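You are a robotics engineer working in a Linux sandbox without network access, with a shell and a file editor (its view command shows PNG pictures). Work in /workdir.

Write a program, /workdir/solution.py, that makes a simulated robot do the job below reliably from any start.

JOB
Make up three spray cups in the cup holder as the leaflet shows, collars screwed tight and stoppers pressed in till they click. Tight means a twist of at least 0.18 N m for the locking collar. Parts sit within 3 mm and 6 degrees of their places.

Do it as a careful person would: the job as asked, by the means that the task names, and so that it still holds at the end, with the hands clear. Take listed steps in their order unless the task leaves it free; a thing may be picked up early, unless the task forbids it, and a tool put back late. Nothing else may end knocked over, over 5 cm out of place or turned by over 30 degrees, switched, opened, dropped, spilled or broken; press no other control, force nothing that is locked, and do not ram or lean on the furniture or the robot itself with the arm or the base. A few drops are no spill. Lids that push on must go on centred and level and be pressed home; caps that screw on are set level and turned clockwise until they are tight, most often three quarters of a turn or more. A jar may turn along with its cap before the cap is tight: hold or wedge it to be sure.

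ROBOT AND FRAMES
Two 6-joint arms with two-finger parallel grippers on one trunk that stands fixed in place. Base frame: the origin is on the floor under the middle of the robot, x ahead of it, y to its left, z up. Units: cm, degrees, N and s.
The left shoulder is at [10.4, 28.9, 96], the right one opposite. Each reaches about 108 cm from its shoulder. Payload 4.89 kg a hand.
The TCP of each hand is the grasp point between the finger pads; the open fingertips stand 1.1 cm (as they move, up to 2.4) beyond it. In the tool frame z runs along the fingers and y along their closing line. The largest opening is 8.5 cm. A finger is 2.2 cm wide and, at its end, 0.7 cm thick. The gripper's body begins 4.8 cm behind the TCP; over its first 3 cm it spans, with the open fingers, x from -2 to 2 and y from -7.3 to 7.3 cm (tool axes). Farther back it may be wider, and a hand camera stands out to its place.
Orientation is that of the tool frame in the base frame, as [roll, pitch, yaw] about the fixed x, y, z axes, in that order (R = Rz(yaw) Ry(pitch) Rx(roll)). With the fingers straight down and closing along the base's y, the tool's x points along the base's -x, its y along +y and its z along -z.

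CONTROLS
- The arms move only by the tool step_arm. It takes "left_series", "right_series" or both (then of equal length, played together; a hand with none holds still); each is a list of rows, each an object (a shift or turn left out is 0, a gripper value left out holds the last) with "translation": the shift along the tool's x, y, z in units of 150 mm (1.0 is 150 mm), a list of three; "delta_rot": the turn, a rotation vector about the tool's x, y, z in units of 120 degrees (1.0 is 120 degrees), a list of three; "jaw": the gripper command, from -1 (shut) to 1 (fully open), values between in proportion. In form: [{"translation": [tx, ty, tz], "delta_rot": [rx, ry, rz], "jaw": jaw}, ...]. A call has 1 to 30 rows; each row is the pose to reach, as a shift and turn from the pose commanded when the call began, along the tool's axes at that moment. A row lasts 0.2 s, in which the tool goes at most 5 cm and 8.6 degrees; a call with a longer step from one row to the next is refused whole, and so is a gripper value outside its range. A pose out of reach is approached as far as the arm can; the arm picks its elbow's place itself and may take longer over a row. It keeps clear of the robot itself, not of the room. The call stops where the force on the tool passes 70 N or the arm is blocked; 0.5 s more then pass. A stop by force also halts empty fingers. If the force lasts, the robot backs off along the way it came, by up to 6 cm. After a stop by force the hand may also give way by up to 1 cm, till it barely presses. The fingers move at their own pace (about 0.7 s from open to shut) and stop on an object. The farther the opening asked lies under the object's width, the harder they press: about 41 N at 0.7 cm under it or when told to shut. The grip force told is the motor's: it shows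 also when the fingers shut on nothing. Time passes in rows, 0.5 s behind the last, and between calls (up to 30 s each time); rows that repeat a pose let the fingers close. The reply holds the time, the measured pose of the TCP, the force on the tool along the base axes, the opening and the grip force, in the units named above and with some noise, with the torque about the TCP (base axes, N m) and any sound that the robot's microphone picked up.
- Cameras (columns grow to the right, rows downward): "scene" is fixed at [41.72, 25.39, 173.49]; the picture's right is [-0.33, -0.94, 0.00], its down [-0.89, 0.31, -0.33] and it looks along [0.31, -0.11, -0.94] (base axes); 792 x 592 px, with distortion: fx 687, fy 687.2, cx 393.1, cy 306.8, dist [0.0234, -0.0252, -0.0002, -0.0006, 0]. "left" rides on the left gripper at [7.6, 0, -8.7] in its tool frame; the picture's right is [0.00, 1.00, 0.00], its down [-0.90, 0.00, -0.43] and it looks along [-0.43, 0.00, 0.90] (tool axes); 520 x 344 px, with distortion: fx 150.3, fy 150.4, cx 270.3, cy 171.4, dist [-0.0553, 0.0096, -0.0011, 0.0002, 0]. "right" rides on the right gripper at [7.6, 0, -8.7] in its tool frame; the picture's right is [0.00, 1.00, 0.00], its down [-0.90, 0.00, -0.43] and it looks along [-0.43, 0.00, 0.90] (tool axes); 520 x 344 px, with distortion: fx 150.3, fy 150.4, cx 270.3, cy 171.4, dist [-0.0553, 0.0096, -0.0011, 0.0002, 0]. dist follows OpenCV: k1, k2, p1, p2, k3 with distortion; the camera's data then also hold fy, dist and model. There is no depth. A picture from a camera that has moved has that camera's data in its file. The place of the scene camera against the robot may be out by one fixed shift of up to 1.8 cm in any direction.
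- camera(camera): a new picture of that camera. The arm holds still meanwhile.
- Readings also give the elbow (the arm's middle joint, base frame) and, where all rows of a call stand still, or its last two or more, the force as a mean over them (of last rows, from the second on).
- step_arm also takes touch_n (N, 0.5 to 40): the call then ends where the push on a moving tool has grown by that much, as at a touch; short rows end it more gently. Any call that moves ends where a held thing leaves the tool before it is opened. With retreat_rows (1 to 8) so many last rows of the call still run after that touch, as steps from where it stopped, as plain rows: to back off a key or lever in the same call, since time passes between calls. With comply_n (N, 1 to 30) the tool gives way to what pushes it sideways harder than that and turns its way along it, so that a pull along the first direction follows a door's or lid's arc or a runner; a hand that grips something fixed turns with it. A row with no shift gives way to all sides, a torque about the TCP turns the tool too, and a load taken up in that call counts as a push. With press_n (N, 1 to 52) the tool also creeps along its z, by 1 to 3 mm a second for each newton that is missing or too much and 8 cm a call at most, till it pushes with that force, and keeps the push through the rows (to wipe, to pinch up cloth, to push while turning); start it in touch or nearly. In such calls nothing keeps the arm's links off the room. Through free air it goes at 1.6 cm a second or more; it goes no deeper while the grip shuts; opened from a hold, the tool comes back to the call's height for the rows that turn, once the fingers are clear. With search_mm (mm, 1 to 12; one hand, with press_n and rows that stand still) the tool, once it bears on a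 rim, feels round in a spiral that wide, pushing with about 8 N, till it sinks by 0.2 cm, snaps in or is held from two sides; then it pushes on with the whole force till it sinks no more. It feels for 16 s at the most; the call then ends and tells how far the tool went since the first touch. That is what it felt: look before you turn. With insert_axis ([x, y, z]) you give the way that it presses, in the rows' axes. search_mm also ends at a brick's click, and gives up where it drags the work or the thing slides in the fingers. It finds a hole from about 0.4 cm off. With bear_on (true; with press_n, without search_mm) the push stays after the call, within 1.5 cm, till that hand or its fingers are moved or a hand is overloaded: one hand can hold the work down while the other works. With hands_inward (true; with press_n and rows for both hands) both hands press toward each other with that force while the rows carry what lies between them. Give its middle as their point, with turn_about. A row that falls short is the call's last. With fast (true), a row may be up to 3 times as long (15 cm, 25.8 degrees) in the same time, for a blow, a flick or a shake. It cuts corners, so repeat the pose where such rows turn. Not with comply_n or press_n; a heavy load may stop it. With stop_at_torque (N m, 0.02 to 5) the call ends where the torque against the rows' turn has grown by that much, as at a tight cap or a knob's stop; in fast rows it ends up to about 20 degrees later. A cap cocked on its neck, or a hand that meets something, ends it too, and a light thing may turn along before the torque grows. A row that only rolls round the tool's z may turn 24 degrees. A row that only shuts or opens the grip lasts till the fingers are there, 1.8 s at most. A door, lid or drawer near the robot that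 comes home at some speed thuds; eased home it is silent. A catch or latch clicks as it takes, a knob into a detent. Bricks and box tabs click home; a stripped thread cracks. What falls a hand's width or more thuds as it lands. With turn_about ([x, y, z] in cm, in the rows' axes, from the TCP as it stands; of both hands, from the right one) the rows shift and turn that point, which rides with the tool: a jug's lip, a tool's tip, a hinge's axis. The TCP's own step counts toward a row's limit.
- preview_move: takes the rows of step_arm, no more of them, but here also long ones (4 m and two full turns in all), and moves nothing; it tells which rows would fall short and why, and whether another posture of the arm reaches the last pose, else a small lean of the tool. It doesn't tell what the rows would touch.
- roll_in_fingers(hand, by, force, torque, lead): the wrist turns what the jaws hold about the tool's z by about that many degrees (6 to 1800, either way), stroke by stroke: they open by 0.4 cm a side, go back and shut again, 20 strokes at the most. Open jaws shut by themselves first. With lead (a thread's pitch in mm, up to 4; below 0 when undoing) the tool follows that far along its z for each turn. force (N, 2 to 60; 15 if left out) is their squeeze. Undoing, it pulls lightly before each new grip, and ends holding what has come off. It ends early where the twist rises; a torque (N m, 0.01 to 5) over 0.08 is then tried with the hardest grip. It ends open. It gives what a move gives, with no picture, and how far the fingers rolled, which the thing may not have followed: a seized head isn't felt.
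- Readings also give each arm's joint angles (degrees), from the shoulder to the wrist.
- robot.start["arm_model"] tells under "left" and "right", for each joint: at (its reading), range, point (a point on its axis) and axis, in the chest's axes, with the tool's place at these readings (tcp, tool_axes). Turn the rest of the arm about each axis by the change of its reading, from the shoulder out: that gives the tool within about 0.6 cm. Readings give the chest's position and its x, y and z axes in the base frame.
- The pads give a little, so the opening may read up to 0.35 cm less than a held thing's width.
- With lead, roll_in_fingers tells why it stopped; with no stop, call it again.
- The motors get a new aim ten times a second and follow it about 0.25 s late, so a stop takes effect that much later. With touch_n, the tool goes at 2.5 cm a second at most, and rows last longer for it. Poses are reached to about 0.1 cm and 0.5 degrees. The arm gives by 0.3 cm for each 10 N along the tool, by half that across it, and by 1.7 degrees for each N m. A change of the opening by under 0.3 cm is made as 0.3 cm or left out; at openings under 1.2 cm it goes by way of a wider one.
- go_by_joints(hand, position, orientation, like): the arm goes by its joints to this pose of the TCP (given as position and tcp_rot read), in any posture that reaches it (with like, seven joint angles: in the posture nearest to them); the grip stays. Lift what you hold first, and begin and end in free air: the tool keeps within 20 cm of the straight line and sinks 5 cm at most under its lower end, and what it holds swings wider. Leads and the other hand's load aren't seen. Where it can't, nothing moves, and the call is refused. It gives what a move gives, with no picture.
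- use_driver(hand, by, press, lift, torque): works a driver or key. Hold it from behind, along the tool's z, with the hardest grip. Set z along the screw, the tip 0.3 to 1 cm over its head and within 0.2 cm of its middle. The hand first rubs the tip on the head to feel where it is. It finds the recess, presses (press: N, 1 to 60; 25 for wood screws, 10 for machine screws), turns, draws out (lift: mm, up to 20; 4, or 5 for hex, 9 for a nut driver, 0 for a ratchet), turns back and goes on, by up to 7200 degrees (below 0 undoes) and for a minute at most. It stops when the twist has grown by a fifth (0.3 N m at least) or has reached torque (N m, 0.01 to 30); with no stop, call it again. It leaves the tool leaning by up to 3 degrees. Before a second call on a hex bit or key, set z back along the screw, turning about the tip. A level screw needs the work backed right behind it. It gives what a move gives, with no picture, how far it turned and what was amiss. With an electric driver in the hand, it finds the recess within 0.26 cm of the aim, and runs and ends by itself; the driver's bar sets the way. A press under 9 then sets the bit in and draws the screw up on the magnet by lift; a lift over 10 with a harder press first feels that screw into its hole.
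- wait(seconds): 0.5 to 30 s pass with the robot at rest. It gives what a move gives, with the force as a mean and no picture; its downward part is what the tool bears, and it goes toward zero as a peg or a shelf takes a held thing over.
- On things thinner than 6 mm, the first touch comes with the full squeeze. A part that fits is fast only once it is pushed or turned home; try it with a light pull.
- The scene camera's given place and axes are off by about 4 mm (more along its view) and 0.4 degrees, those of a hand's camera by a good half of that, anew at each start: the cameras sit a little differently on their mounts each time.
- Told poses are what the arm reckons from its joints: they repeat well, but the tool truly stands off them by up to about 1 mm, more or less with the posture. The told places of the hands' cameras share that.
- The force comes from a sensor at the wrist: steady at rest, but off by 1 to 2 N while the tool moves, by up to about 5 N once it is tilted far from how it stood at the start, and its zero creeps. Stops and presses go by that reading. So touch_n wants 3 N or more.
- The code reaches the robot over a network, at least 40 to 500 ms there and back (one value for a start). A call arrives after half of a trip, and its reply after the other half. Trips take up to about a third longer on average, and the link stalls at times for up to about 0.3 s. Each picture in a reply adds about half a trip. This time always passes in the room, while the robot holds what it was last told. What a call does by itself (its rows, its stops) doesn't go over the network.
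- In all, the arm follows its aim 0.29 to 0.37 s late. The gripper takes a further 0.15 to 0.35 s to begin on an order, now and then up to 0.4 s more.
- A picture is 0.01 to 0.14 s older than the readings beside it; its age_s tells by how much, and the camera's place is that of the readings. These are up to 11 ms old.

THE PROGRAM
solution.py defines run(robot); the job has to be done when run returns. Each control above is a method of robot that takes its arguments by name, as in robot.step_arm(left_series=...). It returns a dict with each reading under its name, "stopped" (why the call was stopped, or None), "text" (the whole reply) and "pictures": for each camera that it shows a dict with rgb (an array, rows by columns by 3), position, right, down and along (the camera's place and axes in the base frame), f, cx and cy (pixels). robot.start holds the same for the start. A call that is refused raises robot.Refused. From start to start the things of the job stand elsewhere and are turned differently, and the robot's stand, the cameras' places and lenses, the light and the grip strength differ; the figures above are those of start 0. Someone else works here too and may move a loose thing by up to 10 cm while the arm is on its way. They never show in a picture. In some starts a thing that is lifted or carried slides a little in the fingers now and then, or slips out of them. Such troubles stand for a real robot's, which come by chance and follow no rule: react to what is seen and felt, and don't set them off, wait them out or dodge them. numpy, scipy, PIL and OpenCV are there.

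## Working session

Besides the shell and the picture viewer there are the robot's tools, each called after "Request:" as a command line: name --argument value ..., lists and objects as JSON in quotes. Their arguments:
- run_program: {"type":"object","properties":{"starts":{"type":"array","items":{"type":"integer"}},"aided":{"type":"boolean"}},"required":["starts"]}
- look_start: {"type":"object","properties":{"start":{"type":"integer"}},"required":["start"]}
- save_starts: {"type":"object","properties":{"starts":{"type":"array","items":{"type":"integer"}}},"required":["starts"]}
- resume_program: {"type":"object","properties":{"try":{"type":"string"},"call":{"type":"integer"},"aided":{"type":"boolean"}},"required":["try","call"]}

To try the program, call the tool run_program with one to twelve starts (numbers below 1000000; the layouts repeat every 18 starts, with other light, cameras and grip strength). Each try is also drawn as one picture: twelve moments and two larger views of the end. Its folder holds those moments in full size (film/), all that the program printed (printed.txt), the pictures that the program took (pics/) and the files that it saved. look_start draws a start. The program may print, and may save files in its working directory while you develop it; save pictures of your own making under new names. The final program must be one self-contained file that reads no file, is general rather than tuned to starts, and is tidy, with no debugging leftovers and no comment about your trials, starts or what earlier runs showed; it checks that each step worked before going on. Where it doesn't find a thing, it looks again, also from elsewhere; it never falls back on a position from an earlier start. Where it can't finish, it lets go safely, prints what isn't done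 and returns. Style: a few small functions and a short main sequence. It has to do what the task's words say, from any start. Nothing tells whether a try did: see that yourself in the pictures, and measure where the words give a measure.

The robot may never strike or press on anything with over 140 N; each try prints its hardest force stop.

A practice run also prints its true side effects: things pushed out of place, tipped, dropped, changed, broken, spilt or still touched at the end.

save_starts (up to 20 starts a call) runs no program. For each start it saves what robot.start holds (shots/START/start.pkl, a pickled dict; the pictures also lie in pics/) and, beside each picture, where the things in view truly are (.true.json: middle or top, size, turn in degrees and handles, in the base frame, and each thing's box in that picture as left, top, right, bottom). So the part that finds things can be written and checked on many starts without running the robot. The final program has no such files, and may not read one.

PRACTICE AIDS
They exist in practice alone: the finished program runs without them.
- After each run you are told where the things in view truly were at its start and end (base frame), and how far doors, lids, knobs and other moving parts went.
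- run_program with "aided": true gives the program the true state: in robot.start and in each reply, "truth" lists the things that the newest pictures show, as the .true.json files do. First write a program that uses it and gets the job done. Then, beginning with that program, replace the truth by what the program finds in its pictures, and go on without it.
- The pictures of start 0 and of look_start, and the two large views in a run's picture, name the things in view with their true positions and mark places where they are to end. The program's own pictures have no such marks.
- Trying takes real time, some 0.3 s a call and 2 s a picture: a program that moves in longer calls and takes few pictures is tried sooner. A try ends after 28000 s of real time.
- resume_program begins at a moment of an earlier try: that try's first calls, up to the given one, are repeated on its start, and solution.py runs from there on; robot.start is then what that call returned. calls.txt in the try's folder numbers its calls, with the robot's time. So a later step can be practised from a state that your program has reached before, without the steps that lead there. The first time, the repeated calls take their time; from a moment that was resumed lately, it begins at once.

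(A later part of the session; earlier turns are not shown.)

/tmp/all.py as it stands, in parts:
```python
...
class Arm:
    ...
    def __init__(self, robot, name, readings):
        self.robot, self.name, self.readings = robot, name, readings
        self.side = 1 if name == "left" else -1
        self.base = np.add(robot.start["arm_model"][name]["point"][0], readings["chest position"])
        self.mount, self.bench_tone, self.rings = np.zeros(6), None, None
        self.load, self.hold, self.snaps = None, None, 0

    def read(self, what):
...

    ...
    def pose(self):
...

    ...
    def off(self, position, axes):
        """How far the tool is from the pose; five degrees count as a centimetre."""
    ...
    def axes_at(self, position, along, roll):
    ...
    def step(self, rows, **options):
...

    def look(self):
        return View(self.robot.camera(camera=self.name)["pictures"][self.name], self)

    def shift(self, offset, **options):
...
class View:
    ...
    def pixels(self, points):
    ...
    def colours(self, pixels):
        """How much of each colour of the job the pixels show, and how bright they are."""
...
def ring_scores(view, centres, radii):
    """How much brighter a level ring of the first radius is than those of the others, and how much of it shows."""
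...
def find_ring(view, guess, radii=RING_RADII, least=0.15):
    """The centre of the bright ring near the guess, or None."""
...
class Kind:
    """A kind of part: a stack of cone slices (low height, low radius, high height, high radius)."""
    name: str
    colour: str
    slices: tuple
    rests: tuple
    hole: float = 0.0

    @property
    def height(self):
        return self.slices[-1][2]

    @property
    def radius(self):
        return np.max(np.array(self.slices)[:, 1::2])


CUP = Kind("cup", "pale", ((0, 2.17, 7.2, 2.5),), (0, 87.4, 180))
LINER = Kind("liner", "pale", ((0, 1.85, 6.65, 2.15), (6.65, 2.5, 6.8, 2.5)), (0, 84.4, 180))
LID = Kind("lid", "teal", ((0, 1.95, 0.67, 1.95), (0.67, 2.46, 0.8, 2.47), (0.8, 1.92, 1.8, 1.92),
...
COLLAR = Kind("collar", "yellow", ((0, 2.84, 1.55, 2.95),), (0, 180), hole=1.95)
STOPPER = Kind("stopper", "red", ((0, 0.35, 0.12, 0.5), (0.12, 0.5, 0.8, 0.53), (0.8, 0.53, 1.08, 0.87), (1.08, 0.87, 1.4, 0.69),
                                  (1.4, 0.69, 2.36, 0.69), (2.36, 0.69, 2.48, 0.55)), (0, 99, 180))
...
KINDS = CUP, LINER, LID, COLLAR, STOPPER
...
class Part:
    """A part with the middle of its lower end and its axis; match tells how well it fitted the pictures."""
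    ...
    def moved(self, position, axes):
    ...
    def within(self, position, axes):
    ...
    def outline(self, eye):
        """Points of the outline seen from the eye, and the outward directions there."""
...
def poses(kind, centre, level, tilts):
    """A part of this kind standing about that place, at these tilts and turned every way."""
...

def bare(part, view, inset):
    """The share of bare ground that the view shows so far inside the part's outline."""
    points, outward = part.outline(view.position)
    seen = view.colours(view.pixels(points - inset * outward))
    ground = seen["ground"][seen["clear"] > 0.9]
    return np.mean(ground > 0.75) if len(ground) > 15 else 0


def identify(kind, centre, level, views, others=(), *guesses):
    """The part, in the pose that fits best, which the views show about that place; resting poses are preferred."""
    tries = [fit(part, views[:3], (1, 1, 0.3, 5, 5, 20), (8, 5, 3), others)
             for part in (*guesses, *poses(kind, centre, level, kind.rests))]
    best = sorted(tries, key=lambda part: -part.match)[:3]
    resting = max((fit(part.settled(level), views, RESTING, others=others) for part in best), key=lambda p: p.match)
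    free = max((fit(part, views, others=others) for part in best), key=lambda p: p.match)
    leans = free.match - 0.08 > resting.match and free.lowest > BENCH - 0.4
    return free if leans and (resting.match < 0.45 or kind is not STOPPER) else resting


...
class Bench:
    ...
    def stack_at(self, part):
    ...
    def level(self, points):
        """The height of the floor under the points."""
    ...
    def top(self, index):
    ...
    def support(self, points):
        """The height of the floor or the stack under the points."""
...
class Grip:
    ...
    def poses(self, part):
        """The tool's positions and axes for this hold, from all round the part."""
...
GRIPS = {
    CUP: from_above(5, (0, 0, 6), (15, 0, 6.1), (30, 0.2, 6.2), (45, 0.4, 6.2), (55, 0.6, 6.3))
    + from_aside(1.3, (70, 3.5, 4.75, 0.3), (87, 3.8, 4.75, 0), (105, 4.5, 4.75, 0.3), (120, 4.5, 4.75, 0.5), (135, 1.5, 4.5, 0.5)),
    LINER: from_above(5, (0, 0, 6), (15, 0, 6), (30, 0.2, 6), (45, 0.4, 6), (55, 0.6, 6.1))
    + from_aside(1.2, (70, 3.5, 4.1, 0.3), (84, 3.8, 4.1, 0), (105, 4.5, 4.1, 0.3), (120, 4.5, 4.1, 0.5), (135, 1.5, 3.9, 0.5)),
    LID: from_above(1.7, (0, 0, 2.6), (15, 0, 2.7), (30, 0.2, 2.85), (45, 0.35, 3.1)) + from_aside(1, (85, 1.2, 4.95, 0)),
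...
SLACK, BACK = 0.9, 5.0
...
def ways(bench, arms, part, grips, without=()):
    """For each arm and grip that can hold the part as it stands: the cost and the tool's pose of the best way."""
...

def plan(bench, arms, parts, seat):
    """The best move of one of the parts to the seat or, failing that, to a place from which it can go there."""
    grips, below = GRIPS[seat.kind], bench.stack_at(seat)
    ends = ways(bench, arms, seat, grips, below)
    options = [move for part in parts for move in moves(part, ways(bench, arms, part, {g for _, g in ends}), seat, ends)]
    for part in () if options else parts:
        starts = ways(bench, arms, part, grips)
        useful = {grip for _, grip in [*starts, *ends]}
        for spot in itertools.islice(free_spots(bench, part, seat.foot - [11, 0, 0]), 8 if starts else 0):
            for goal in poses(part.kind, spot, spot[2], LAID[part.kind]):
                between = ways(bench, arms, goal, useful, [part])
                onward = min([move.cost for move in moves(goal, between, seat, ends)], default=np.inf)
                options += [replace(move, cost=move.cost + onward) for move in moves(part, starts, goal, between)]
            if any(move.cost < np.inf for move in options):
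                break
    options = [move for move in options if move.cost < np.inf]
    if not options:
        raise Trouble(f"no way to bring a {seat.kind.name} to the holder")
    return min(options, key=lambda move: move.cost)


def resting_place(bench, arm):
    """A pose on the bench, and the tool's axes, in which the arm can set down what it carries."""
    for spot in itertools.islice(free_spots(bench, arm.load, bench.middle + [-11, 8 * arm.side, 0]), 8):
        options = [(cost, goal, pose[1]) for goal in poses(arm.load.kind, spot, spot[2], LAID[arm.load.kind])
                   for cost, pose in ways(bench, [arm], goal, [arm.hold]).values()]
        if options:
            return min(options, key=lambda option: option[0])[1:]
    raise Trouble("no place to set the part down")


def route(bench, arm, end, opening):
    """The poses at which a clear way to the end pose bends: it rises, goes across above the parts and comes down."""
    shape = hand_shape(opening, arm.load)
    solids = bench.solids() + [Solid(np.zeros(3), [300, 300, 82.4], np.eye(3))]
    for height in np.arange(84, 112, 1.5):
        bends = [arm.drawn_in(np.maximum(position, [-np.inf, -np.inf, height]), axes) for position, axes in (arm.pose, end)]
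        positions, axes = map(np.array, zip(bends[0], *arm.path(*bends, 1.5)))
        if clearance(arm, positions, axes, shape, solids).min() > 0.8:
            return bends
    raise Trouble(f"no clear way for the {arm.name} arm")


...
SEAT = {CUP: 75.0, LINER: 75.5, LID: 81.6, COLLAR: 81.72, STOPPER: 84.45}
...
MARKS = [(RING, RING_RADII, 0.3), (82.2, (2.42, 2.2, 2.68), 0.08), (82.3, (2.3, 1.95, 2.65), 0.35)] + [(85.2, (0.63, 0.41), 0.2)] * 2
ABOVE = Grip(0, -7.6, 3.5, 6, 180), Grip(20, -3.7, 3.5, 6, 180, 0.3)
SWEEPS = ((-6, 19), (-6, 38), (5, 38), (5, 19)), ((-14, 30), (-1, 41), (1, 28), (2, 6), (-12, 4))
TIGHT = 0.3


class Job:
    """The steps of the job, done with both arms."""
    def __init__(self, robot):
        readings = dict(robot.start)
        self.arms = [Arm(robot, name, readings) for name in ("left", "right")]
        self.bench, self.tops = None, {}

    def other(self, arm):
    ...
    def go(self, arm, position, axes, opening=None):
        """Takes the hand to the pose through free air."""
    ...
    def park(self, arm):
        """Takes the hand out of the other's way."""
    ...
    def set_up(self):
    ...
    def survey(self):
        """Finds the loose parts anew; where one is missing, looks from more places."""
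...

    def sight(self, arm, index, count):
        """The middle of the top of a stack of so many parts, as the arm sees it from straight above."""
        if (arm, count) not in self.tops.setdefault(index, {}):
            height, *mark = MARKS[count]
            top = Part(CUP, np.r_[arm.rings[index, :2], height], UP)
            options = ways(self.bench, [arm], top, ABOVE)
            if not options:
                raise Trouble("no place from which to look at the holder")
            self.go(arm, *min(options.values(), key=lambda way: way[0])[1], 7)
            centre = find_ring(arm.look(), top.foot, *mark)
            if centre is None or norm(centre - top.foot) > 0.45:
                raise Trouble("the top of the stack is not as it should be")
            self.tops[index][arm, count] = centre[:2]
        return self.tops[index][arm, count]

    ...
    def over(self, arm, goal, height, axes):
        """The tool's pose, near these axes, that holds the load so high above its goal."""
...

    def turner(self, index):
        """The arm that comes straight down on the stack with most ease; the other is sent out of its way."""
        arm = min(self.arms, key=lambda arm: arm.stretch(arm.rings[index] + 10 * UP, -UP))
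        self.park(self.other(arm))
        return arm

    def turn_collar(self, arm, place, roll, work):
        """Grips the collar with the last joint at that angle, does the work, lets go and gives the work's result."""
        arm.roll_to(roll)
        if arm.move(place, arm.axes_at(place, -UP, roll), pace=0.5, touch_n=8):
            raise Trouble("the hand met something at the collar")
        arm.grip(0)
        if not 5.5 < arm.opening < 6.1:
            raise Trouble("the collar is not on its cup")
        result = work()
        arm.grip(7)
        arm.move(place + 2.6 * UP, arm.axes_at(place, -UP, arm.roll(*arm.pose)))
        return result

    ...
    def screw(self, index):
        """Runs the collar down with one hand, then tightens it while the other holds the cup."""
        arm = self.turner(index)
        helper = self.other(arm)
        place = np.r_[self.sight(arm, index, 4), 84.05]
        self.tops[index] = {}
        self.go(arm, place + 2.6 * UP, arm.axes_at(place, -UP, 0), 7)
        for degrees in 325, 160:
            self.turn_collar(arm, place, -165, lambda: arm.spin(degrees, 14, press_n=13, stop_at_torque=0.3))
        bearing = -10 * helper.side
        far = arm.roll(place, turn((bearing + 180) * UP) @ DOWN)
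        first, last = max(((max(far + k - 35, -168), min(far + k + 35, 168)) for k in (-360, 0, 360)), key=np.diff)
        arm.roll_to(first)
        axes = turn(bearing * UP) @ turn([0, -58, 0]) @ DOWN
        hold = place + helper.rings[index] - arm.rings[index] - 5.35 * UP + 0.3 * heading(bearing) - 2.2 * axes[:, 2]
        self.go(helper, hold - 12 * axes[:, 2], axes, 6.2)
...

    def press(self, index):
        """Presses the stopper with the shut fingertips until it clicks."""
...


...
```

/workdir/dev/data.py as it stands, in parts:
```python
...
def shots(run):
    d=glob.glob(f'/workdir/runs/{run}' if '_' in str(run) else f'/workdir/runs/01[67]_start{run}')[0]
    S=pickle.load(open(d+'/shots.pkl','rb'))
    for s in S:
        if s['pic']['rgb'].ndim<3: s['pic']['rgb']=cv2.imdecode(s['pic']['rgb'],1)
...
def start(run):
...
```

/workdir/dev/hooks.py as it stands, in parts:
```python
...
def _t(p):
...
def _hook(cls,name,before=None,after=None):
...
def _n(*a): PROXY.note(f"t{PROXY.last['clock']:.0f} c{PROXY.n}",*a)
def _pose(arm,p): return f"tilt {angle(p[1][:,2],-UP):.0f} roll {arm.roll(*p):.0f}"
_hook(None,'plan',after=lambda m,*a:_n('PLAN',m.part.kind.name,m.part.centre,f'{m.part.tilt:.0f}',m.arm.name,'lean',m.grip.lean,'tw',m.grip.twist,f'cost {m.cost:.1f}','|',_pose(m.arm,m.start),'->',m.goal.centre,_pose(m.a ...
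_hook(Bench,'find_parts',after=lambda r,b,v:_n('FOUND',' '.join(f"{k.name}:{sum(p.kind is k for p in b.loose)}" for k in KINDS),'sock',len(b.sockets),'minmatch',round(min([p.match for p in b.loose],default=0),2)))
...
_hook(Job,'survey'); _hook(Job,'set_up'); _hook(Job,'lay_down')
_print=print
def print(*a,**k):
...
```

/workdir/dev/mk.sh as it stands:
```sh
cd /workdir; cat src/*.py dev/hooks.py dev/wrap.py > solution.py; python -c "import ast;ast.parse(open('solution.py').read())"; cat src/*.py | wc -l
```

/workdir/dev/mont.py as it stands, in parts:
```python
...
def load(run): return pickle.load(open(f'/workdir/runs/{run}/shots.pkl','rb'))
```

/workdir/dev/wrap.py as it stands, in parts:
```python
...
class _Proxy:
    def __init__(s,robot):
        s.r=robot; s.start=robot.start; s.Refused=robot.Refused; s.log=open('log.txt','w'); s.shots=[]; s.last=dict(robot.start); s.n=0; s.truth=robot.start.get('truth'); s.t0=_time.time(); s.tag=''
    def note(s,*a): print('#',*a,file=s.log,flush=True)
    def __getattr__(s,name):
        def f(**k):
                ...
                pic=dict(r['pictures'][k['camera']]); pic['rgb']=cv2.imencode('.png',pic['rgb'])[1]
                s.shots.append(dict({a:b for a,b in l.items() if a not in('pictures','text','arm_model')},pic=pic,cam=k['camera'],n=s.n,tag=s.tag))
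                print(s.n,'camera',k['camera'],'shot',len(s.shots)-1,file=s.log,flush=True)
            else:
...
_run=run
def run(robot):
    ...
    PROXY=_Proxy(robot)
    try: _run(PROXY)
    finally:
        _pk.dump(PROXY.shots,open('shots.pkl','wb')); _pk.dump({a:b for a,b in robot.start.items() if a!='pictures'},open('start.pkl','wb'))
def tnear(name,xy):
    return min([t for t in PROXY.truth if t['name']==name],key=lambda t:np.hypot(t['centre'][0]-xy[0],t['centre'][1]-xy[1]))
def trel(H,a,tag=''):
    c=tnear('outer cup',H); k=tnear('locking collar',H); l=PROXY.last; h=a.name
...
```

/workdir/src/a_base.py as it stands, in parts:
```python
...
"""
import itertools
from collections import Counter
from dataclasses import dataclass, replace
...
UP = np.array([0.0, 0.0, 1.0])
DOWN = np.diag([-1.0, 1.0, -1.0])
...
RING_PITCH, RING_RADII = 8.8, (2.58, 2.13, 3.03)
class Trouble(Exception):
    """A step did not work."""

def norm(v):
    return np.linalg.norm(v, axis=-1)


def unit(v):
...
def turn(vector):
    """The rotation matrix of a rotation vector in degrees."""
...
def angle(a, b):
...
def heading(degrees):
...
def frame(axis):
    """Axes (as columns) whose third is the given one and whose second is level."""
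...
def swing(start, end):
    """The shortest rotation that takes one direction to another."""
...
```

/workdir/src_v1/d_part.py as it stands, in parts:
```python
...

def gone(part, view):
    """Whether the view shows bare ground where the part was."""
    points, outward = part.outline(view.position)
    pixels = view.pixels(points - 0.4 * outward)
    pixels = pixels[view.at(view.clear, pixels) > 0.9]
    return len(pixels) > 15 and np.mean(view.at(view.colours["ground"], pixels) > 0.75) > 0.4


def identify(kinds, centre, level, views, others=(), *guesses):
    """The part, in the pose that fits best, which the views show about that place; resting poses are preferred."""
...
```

```bash
cd /workdir && grep -ho 'heard: [a-z, ]*' runs/01[89]*/log.txt | sort | uniq -c; python - <<'E'
p='src/d_part.py'; s=open(p).read()
a=s.index("def bare"); b=s.index("def identify")
s=s[:a]+'''def gone(part, view):
    """Whether the view shows bare ground where the part was."""
    points, outward = part.outline(view.position)
    seen = view.colours(view.pixels(points - 0.35 * outward))
    ground = seen["ground"][seen["clear"] > 0.9]
    return len(ground) > 15 and np.mean(ground > 0.75) > 0.28


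'''+s[b:]
s=s.replace('''    hole: float = 0.0
''','''    hole: float = 0.0
    give: float = 0.03
''').replace("(6.65, 2.5, 6.8, 2.5)), (0, 84.4, 180))","(6.65, 2.5, 6.8, 2.5)), (0, 84.4, 180), give=0.5)")
s=s.replace('''    """A kind of part: a stack of cone slices (low height, low radius, high height, high radius)."""''','''    """A kind of part: a stack of cone slices (low height, low radius, high height, high radius), the tilts
    at which it rests, the radius of a hole through it, and how much it gives in a grip."""''')
open(p,'w').write(s)

p='src/a_base.py'; s=open(p).read()
s=s.replace('''def norm(v):''','''class Misplaced(Trouble):
    """The top part of a stack does not sit as it should."""


def norm(v):''')
open(p,'w').write(s)

p='src/b_arm.py'; s=open(p).read()
s=s.replace('''        self.load, self.hold, self.snaps = None, None, 0''','''        self.load, self.errand, self.snaps = None, None, 0''')
s=s.replace('''    def look(self):''','''    def over(self, goal, height, axes):
        """The tool's pose, near these axes, that holds the load so high above its goal."""
        axes = swing(axes @ self.load.axis, goal.axis) @ axes
        return goal.foot + height * UP - axes @ self.load.foot, axes

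    def look(self):''')
open(p,'w').write(s)

p='src/f_plan.py'; s=open(p).read()
a=s.index("def resting_place"); b=s.index("def route")
s=s[:a]+s[b:]
s=s.replace('''def plan(bench, arms, parts, seat):
    """The best move of one of the parts to the seat or, failing that, to a place from which it can go there."""
    grips, below = GRIPS[seat.kind], bench.stack_at(seat)
''','''def plan(bench, arms, seat):
    """The moves that take a loose part to the seat or, failing that, to a place from which it can go there."""
    parts, grips, below = [part for part in bench.loose if part.kind is seat.kind], GRIPS[seat.kind], bench.stack_at(seat)
''').replace('''    return min(options, key=lambda move: move.cost)
''','''    return options
''')
open(p,'w').write(s)

p='src/g_job.py'; s=open(p).read()
s=s.replace('''TIGHT = 0.3
''','''NUDGES = np.array([[0, 0, 0], *0.18 * heading(np.array([0, 180, 60, 240, 120, 300])), [0.42, 0, 0], [-0.42, 0, 0]])
TIGHT = 0.3
''')
s=s.replace("        self.bench, self.tops = None, {}\n","        self.bench, self.setbacks, self.dice = None, 0, np.random.default_rng(0)\n")
a=s.index("    def sight("); b=s.index("    def turner")
s=s[:a]+'''    def look_down(self, arm, point):
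        """A view of the point from straight above, if the hand can get there."""
        options = ways(self.bench, [arm], Part(CUP, point, UP), ABOVE)
        if options:
            self.go(arm, *min(options.values(), key=lambda way: way[0])[1], 7)
            return arm.look()

    def sight(self, arm, index):
        """The middle of the top of the stack, as the arm's camera sees it."""
        height, *mark = MARKS[len(self.bench.stacks[index])]
        expected = np.r_[arm.rings[index, :2], height]
        view = self.look_down(arm, expected)
        centre = view and find_ring(view, expected, *mark)
        if centre is None or norm(centre - expected) > 0.45:
            raise Misplaced("the top of the stack is not as it should be")
        return centre[:2]

    def approach(self, move):
        """Brings the open hand near the part and looks again; tells whether the part lies as it was thought to."""
        bench, arm, part = self.bench, move.arm, move.part
        position, axes = move.start
        slanted = part.tilt > 20 or angle(axes[:, 2], -UP) > 20
        above = slanted and self.look_down(arm, part.centre + (part.centre[2] - part.lowest) * UP)
        watched = [other for other in bench.loose if norm(other.centre - part.centre) < (0.1 if self.setbacks else 16)]
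        if not (above and any(gone(other, above) for other in watched)):
            self.go(arm, position - BACK * axes[:, 2], axes, min(move.grip.width + 2.5, 8.5))
        views = [view for view in (above, arm.look()) if view]
        if any(gone(other, views[0]) for other in watched):
            raise Trouble("a part is no longer where it was")
        others = [other for other in bench.parts if other is not part]
        seen = identify(part.kind, part.centre, bench.support(part.centre), [*views, *part.views][:4], others, part)
        same = norm(seen.centre - part.centre) < 0.6 and angle(seen.axis, part.axis) < 15
        part.foot, part.axis, part.views = seen.foot, seen.axis, seen.views
        return same

    def pick(self, move):
        arm, part, grip = move.arm, move.part, move.grip
        positions, axes = grip.poses(part)
        nearest = np.einsum("nij,ij->n", axes, move.start[1]).argmax()
        position, axes = positions[nearest], axes[nearest]
        arm.move(position - (BACK - 1) * axes[:, 2], axes, grip.width + SLACK)
        if arm.move(position, axes, pace=0.4, touch_n=6):
            raise Trouble(f"the hand met something at the {part.kind.name}")
        arm.grip(grip.width - 0.8)
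        if not arm.holds or abs(arm.opening + part.kind.give - grip.width) > 0.3:
            raise Trouble(f"the {part.kind.name} is not in the fingers as it should be")
        self.bench.loose.remove(part)
        arm.load, arm.errand = part.within(*arm.pose), move
        arm.shift(2 * UP, pace=1)

    def lower(self, arm, goal, axes):
        """Lowers the load until it touches; tells how far above the goal it then is."""
        arm.move(*arm.over(goal, -0.25, axes), pace=0.15, touch_n=4)
        if not arm.holds:
            raise Trouble("the part slipped out")
        return arm.load.moved(*arm.pose).foot[2] - goal.foot[2]

    def release(self, arm):
        arm.grip(arm.errand.grip.width + SLACK)
        arm.load = None
        arm.shift(UP - BACK * arm.pose[1][:, 2], pace=2)

    def lay_down(self, arm, goal, axes):
        """Sets the load down on the bench, to be taken up again."""
        self.go(arm, *arm.over(goal, 2, axes))
        self.lower(arm, goal, axes)
        self.release(arm)
        self.bench.loose.append(identify(goal.kind, goal.centre, self.bench.level(goal.centre), [arm.look()], (), goal))

    def insert(self, arm, goal, rise, axes):
        """Lowers the load into its seat from so high; where it bears on a rim, tries again a little to the side."""
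        self.go(arm, *arm.over(goal, rise, axes))
        for nudge in NUDGES @ frame(unit(np.cross(axes[:, 1], UP)))[:, ::-1].T:
            aim = replace(goal, foot=goal.foot + nudge)
            arm.move(*arm.over(aim, rise, axes), pace=0.5)
            rise = self.lower(arm, aim, axes) + 0.7
            if rise < 1.15:
                return self.release(arm)
            arm.shift(0.7 * UP, pace=0.3)
        raise Trouble(f"the {goal.kind.name} does not go in")

    def bring(self, kind, index):
        """Moves a loose part of this kind onto the stack, or nearer to that end."""
        bench = self.bench
        seat = Part(kind, np.r_[bench.rings[index, :2], SEAT[kind]], UP)
        move = min(plan(bench, self.arms, seat), key=lambda move: move.cost + self.setbacks * self.dice.random())
        arm = move.arm
        self.park(self.other(arm))
        if move.goal is seat:
            seat.foot[:2] = self.sight(arm, index)
        if not self.approach(move):
            return
        self.pick(move)
        if move.goal is not seat:
            return self.lay_down(arm, move.goal, move.end[1])
        drop = 1.25 + 1.1 * np.sin(np.radians(move.grip.lean)) if kind is LINER else 0
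        self.insert(arm, replace(seat, foot=seat.foot + drop * UP), bench.top(index) + 1.3 - SEAT[kind] - drop, move.end[1])
        bench.stacks[index].append(seat)
        self.busy = arm

    def secure(self, index):
        """Finishes the top part of the stack and checks it; one that is misplaced counts as loose again."""
        stack = self.bench.stacks[index]
        try:
            if stack[-1].kind is STOPPER:
                self.press(index)
            elif stack[-1].kind is COLLAR:
                self.screw(index)
            else:
                self.sight(self.busy, index)
        except Misplaced:
            stack.pop()
            raise

    def install(self, kind, index):
        """Puts a part of this kind in its place on the stack; after a setback it looks again and starts over."""
        self.setbacks, stack = 0, self.bench.stacks[index]
        while self.setbacks < 8:
            try:
                if self.setbacks:
                    self.let_go()
                    self.survey()
                for _ in range(6):
                    if len(stack) == KINDS.index(kind):
                        self.bring(kind, index)
                    if len(stack) > KINDS.index(kind):
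                        return self.secure(index)
            except Trouble as trouble:
                print(f"{kind.name} {index + 1}: {trouble}")
            self.setbacks += 1
        raise Trouble(f"{kind.name} {index + 1} could not be put in place")

    def let_go(self):
        """Puts back what a hand still carries, opens the hands and backs them off."""
        for arm in self.arms:
            if arm.load and arm.holds:
                self.lay_down(arm, arm.errand.part, arm.errand.start[1])
            arm.load = None
            if arm.holds and arm.opening > 1:
                arm.grip(arm.opening + 1.2)
            if arm.pose[0][2] < 88:
                arm.shift(-4 * arm.pose[1][:, 2], touch_n=15)

'''+s[b:]
s=s.replace('''            raise Trouble("the hand met something at the collar")''','''            raise Misplaced("the hand met something at the collar")''').replace('''raise Trouble("the collar is not on its cup")''','''raise Misplaced("the collar is not on its cup")''')
s=s.replace('''self.sight(arm, index, 4), 84.05]
        self.tops[index] = {}
''','''self.sight(arm, index), 84.05]
''')
a=s.index("    def press(")
s=s[:a]+'''    def clicked(self):
        """Whether a click has been heard for each stopper that is in a spout."""
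        return sum(arm.snaps for arm in self.arms) >= sum(len(stack) == len(KINDS) for stack in self.bench.stacks)

    def press(self, index):
        """Presses the stopper with the shut fingertips until it clicks."""
        arm = self.turner(index)
        place = np.r_[self.bench.stacks[index][-1].foot[:2], 89.35]
        self.go(arm, place + 1.5 * UP, arm.axes_at(place, -UP, 0), 0)
        touched = arm.shift(-2.1 * UP, pace=0.2, touch_n=4)
        for force in 25, 34, 44:
            if touched and not self.clicked():
                arm.step([{}] * 8, press_n=force)
        arm.shift(5 * UP)
        if not self.clicked():
            raise Misplaced("the stopper did not click")


def run(robot):
    job = Job(robot)
    try:
        job.set_up()
        for kind in KINDS:
            for index in (0, 1, 2) if kind in (CUP, LINER) else (2, 1, 0):
                job.install(kind, index)
    except (Trouble, robot.Refused) as trouble:
        print("Not finished:", trouble)
    with contextlib.suppress(Trouble, robot.Refused):
        job.let_go()
        for arm in job.arms if job.bench else ():
            job.park(arm)
'''
s=s.replace("        self.bench, self.setbacks, self.dice = None, 0,","        self.bench, self.busy, self.setbacks, self.dice = None, None, 0,")
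open(p,'w').write(s)
p='src/a_base.py'; s=open(p).read()
s=s.replace("import itertools\n","import contextlib\nimport itertools\n"); open(p,'w').write(s)

p='dev/hooks.py'; s=open(p).read()
a=s.index("_hook(None,'plan'"); b=s.index("_print=print")
s=s[:a]+'''def _plan(j,m): _n('PLAN',m.part.kind.name,m.part.centre,f'{m.part.tilt:.0f}',m.arm.name,'lean',m.grip.lean,'h',m.grip.height,'tw',m.grip.twist,f'cost {m.cost:.1f}','|',_pose(m.arm,m.start),'->',m.goal.centre,_pose(m.arm,m.end),'' if norm(j.bench.rings[:,:2]-m.goal.foot[:2]).min()<1 else 'STAGE')
_hook(Bench,'find_parts',after=lambda r,b,v:_n('FOUND',' '.join(f"{k.name}:{sum(p.kind is k for p in b.loose)}" for k in KINDS),'sock',len(b.sockets),'minmatch',round(min([p.match for p in b.loose],default=0),2)))
def _ring(c,view,guess,radii=RING_RADII,least=0):
    PROXY.score=None if c is None else round(float(ring_scores(view,c[None],radii)[0][0]),2)
_hook(None,'find_ring',after=_ring)
_hook(Job,'sight',after=lambda c,j,arm,i:_n('sight',arm.name,i,len(j.bench.stacks[i]),c-arm.rings[i,:2],PROXY.score,_t(replace(j.bench.stacks[i][-1],foot=np.r_[c[:2],j.bench.stacks[i][-1].foot[2]])) if j.bench.stacks[i] else arm.rings[i]))
_hook(Job,'approach',before=_plan,after=lambda r,j,m:_n('approach',r,f'{m.part.match:.2f}',_t(m.part)))
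_hook(Job,'pick',after=lambda r,j,m:_n('picked',round(m.arm.opening+m.part.kind.give-m.grip.width,2),m.arm.read('finger_force')))
def _pre(j,a,*k):
    if PROXY.truth is not None: PROXY.camera(camera=a.name); _n('load',_t(a.load.moved(*a.pose)))
_hook(Job,'lower',before=_pre,after=lambda r,j,a,g,*k:_n('lowered short',np.round(r,2),'F',a.read('contact_force'),'BLOCKED' if r>.45 else ''))
_hook(Job,'tighten',after=lambda r,j,a,d:_n('tighten',r,a.read('moment')[2]))
_hook(Job,'screw',after=lambda r,j,i:_n('screwed'))
_hook(Job,'press',after=lambda r,j,i:_n('pressed'))
_hook(Job,'survey'); _hook(Job,'set_up'); _hook(Job,'lay_down')
'''+s[b:]
open(p,'w').write(s)
p='dev/wrap.py'; s=open(p).read()
s=s.replace("s.shots=[];","s.shots=open('shots.pkl','wb'); s.k=0;").replace("s.shots.append(dict({a:b for a,b in l.items() if a not in('pictures','text','arm_model')},pic=pic,cam=k['camera'],n=s.n,tag=s.tag))","_pk.dump([dict({a:b for a,b in l.items() if a not in('pictures','text','arm_model')},pic=pic,cam=k['camera'],n=s.n,tag=s.tag)],s.shots); s.shots.flush(); s.k+=1").replace("len(s.shots)-1","s.k-1")
a=s.index("    try: _run(PROXY)")
s=s[:a]+'''    _pk.dump({a:b for a,b in robot.start.items() if a!='pictures'},open('start.pkl','wb'))
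    _run(PROXY)
    import resource; PROXY.note('END MB',resource.getrusage(0).ru_maxrss//1024)
'''
open(p,'w').write(s)
p='dev/data.py'; s=open(p).read()
s=s.replace("    S=pickle.load(open(d+'/shots.pkl','rb'))\n","    S=[]; f=open(d+'/shots.pkl','rb')\n    while f.peek(1): S+=pickle.load(f)\n")
open(p,'w').write(s)
E
sh dev/mk.sh; python - <<'E'
exec(open('/workdir/dev/off.py').read())
axes=turn(30*UP)@DOWN; print(NUDGES @ frame(unit(np.cross(axes[:, 1], UP)))[:, ::-1].T, axes[:,1])
E
python -m pyflakes /tmp/all.py 2>&1 | head
```

```text
     15 heard: snap
      1 heard: thud stopped in row 
1164
[[ 0.    0.    0.  ]
 [ 0.16  0.09  0.  ]
 [-0.16 -0.09  0.  ]
 [ 0.    0.18  0.  ]
 [-0.   -0.18  0.  ]
 [-0.16  0.09  0.  ]
 [ 0.16 -0.09  0.  ]
 [ 0.36  0.21  0.  ]
 [-0.36 -0.21  0.  ]] [-0.5   0.87  0.  ]
python3.13: No module named pyflakes
```

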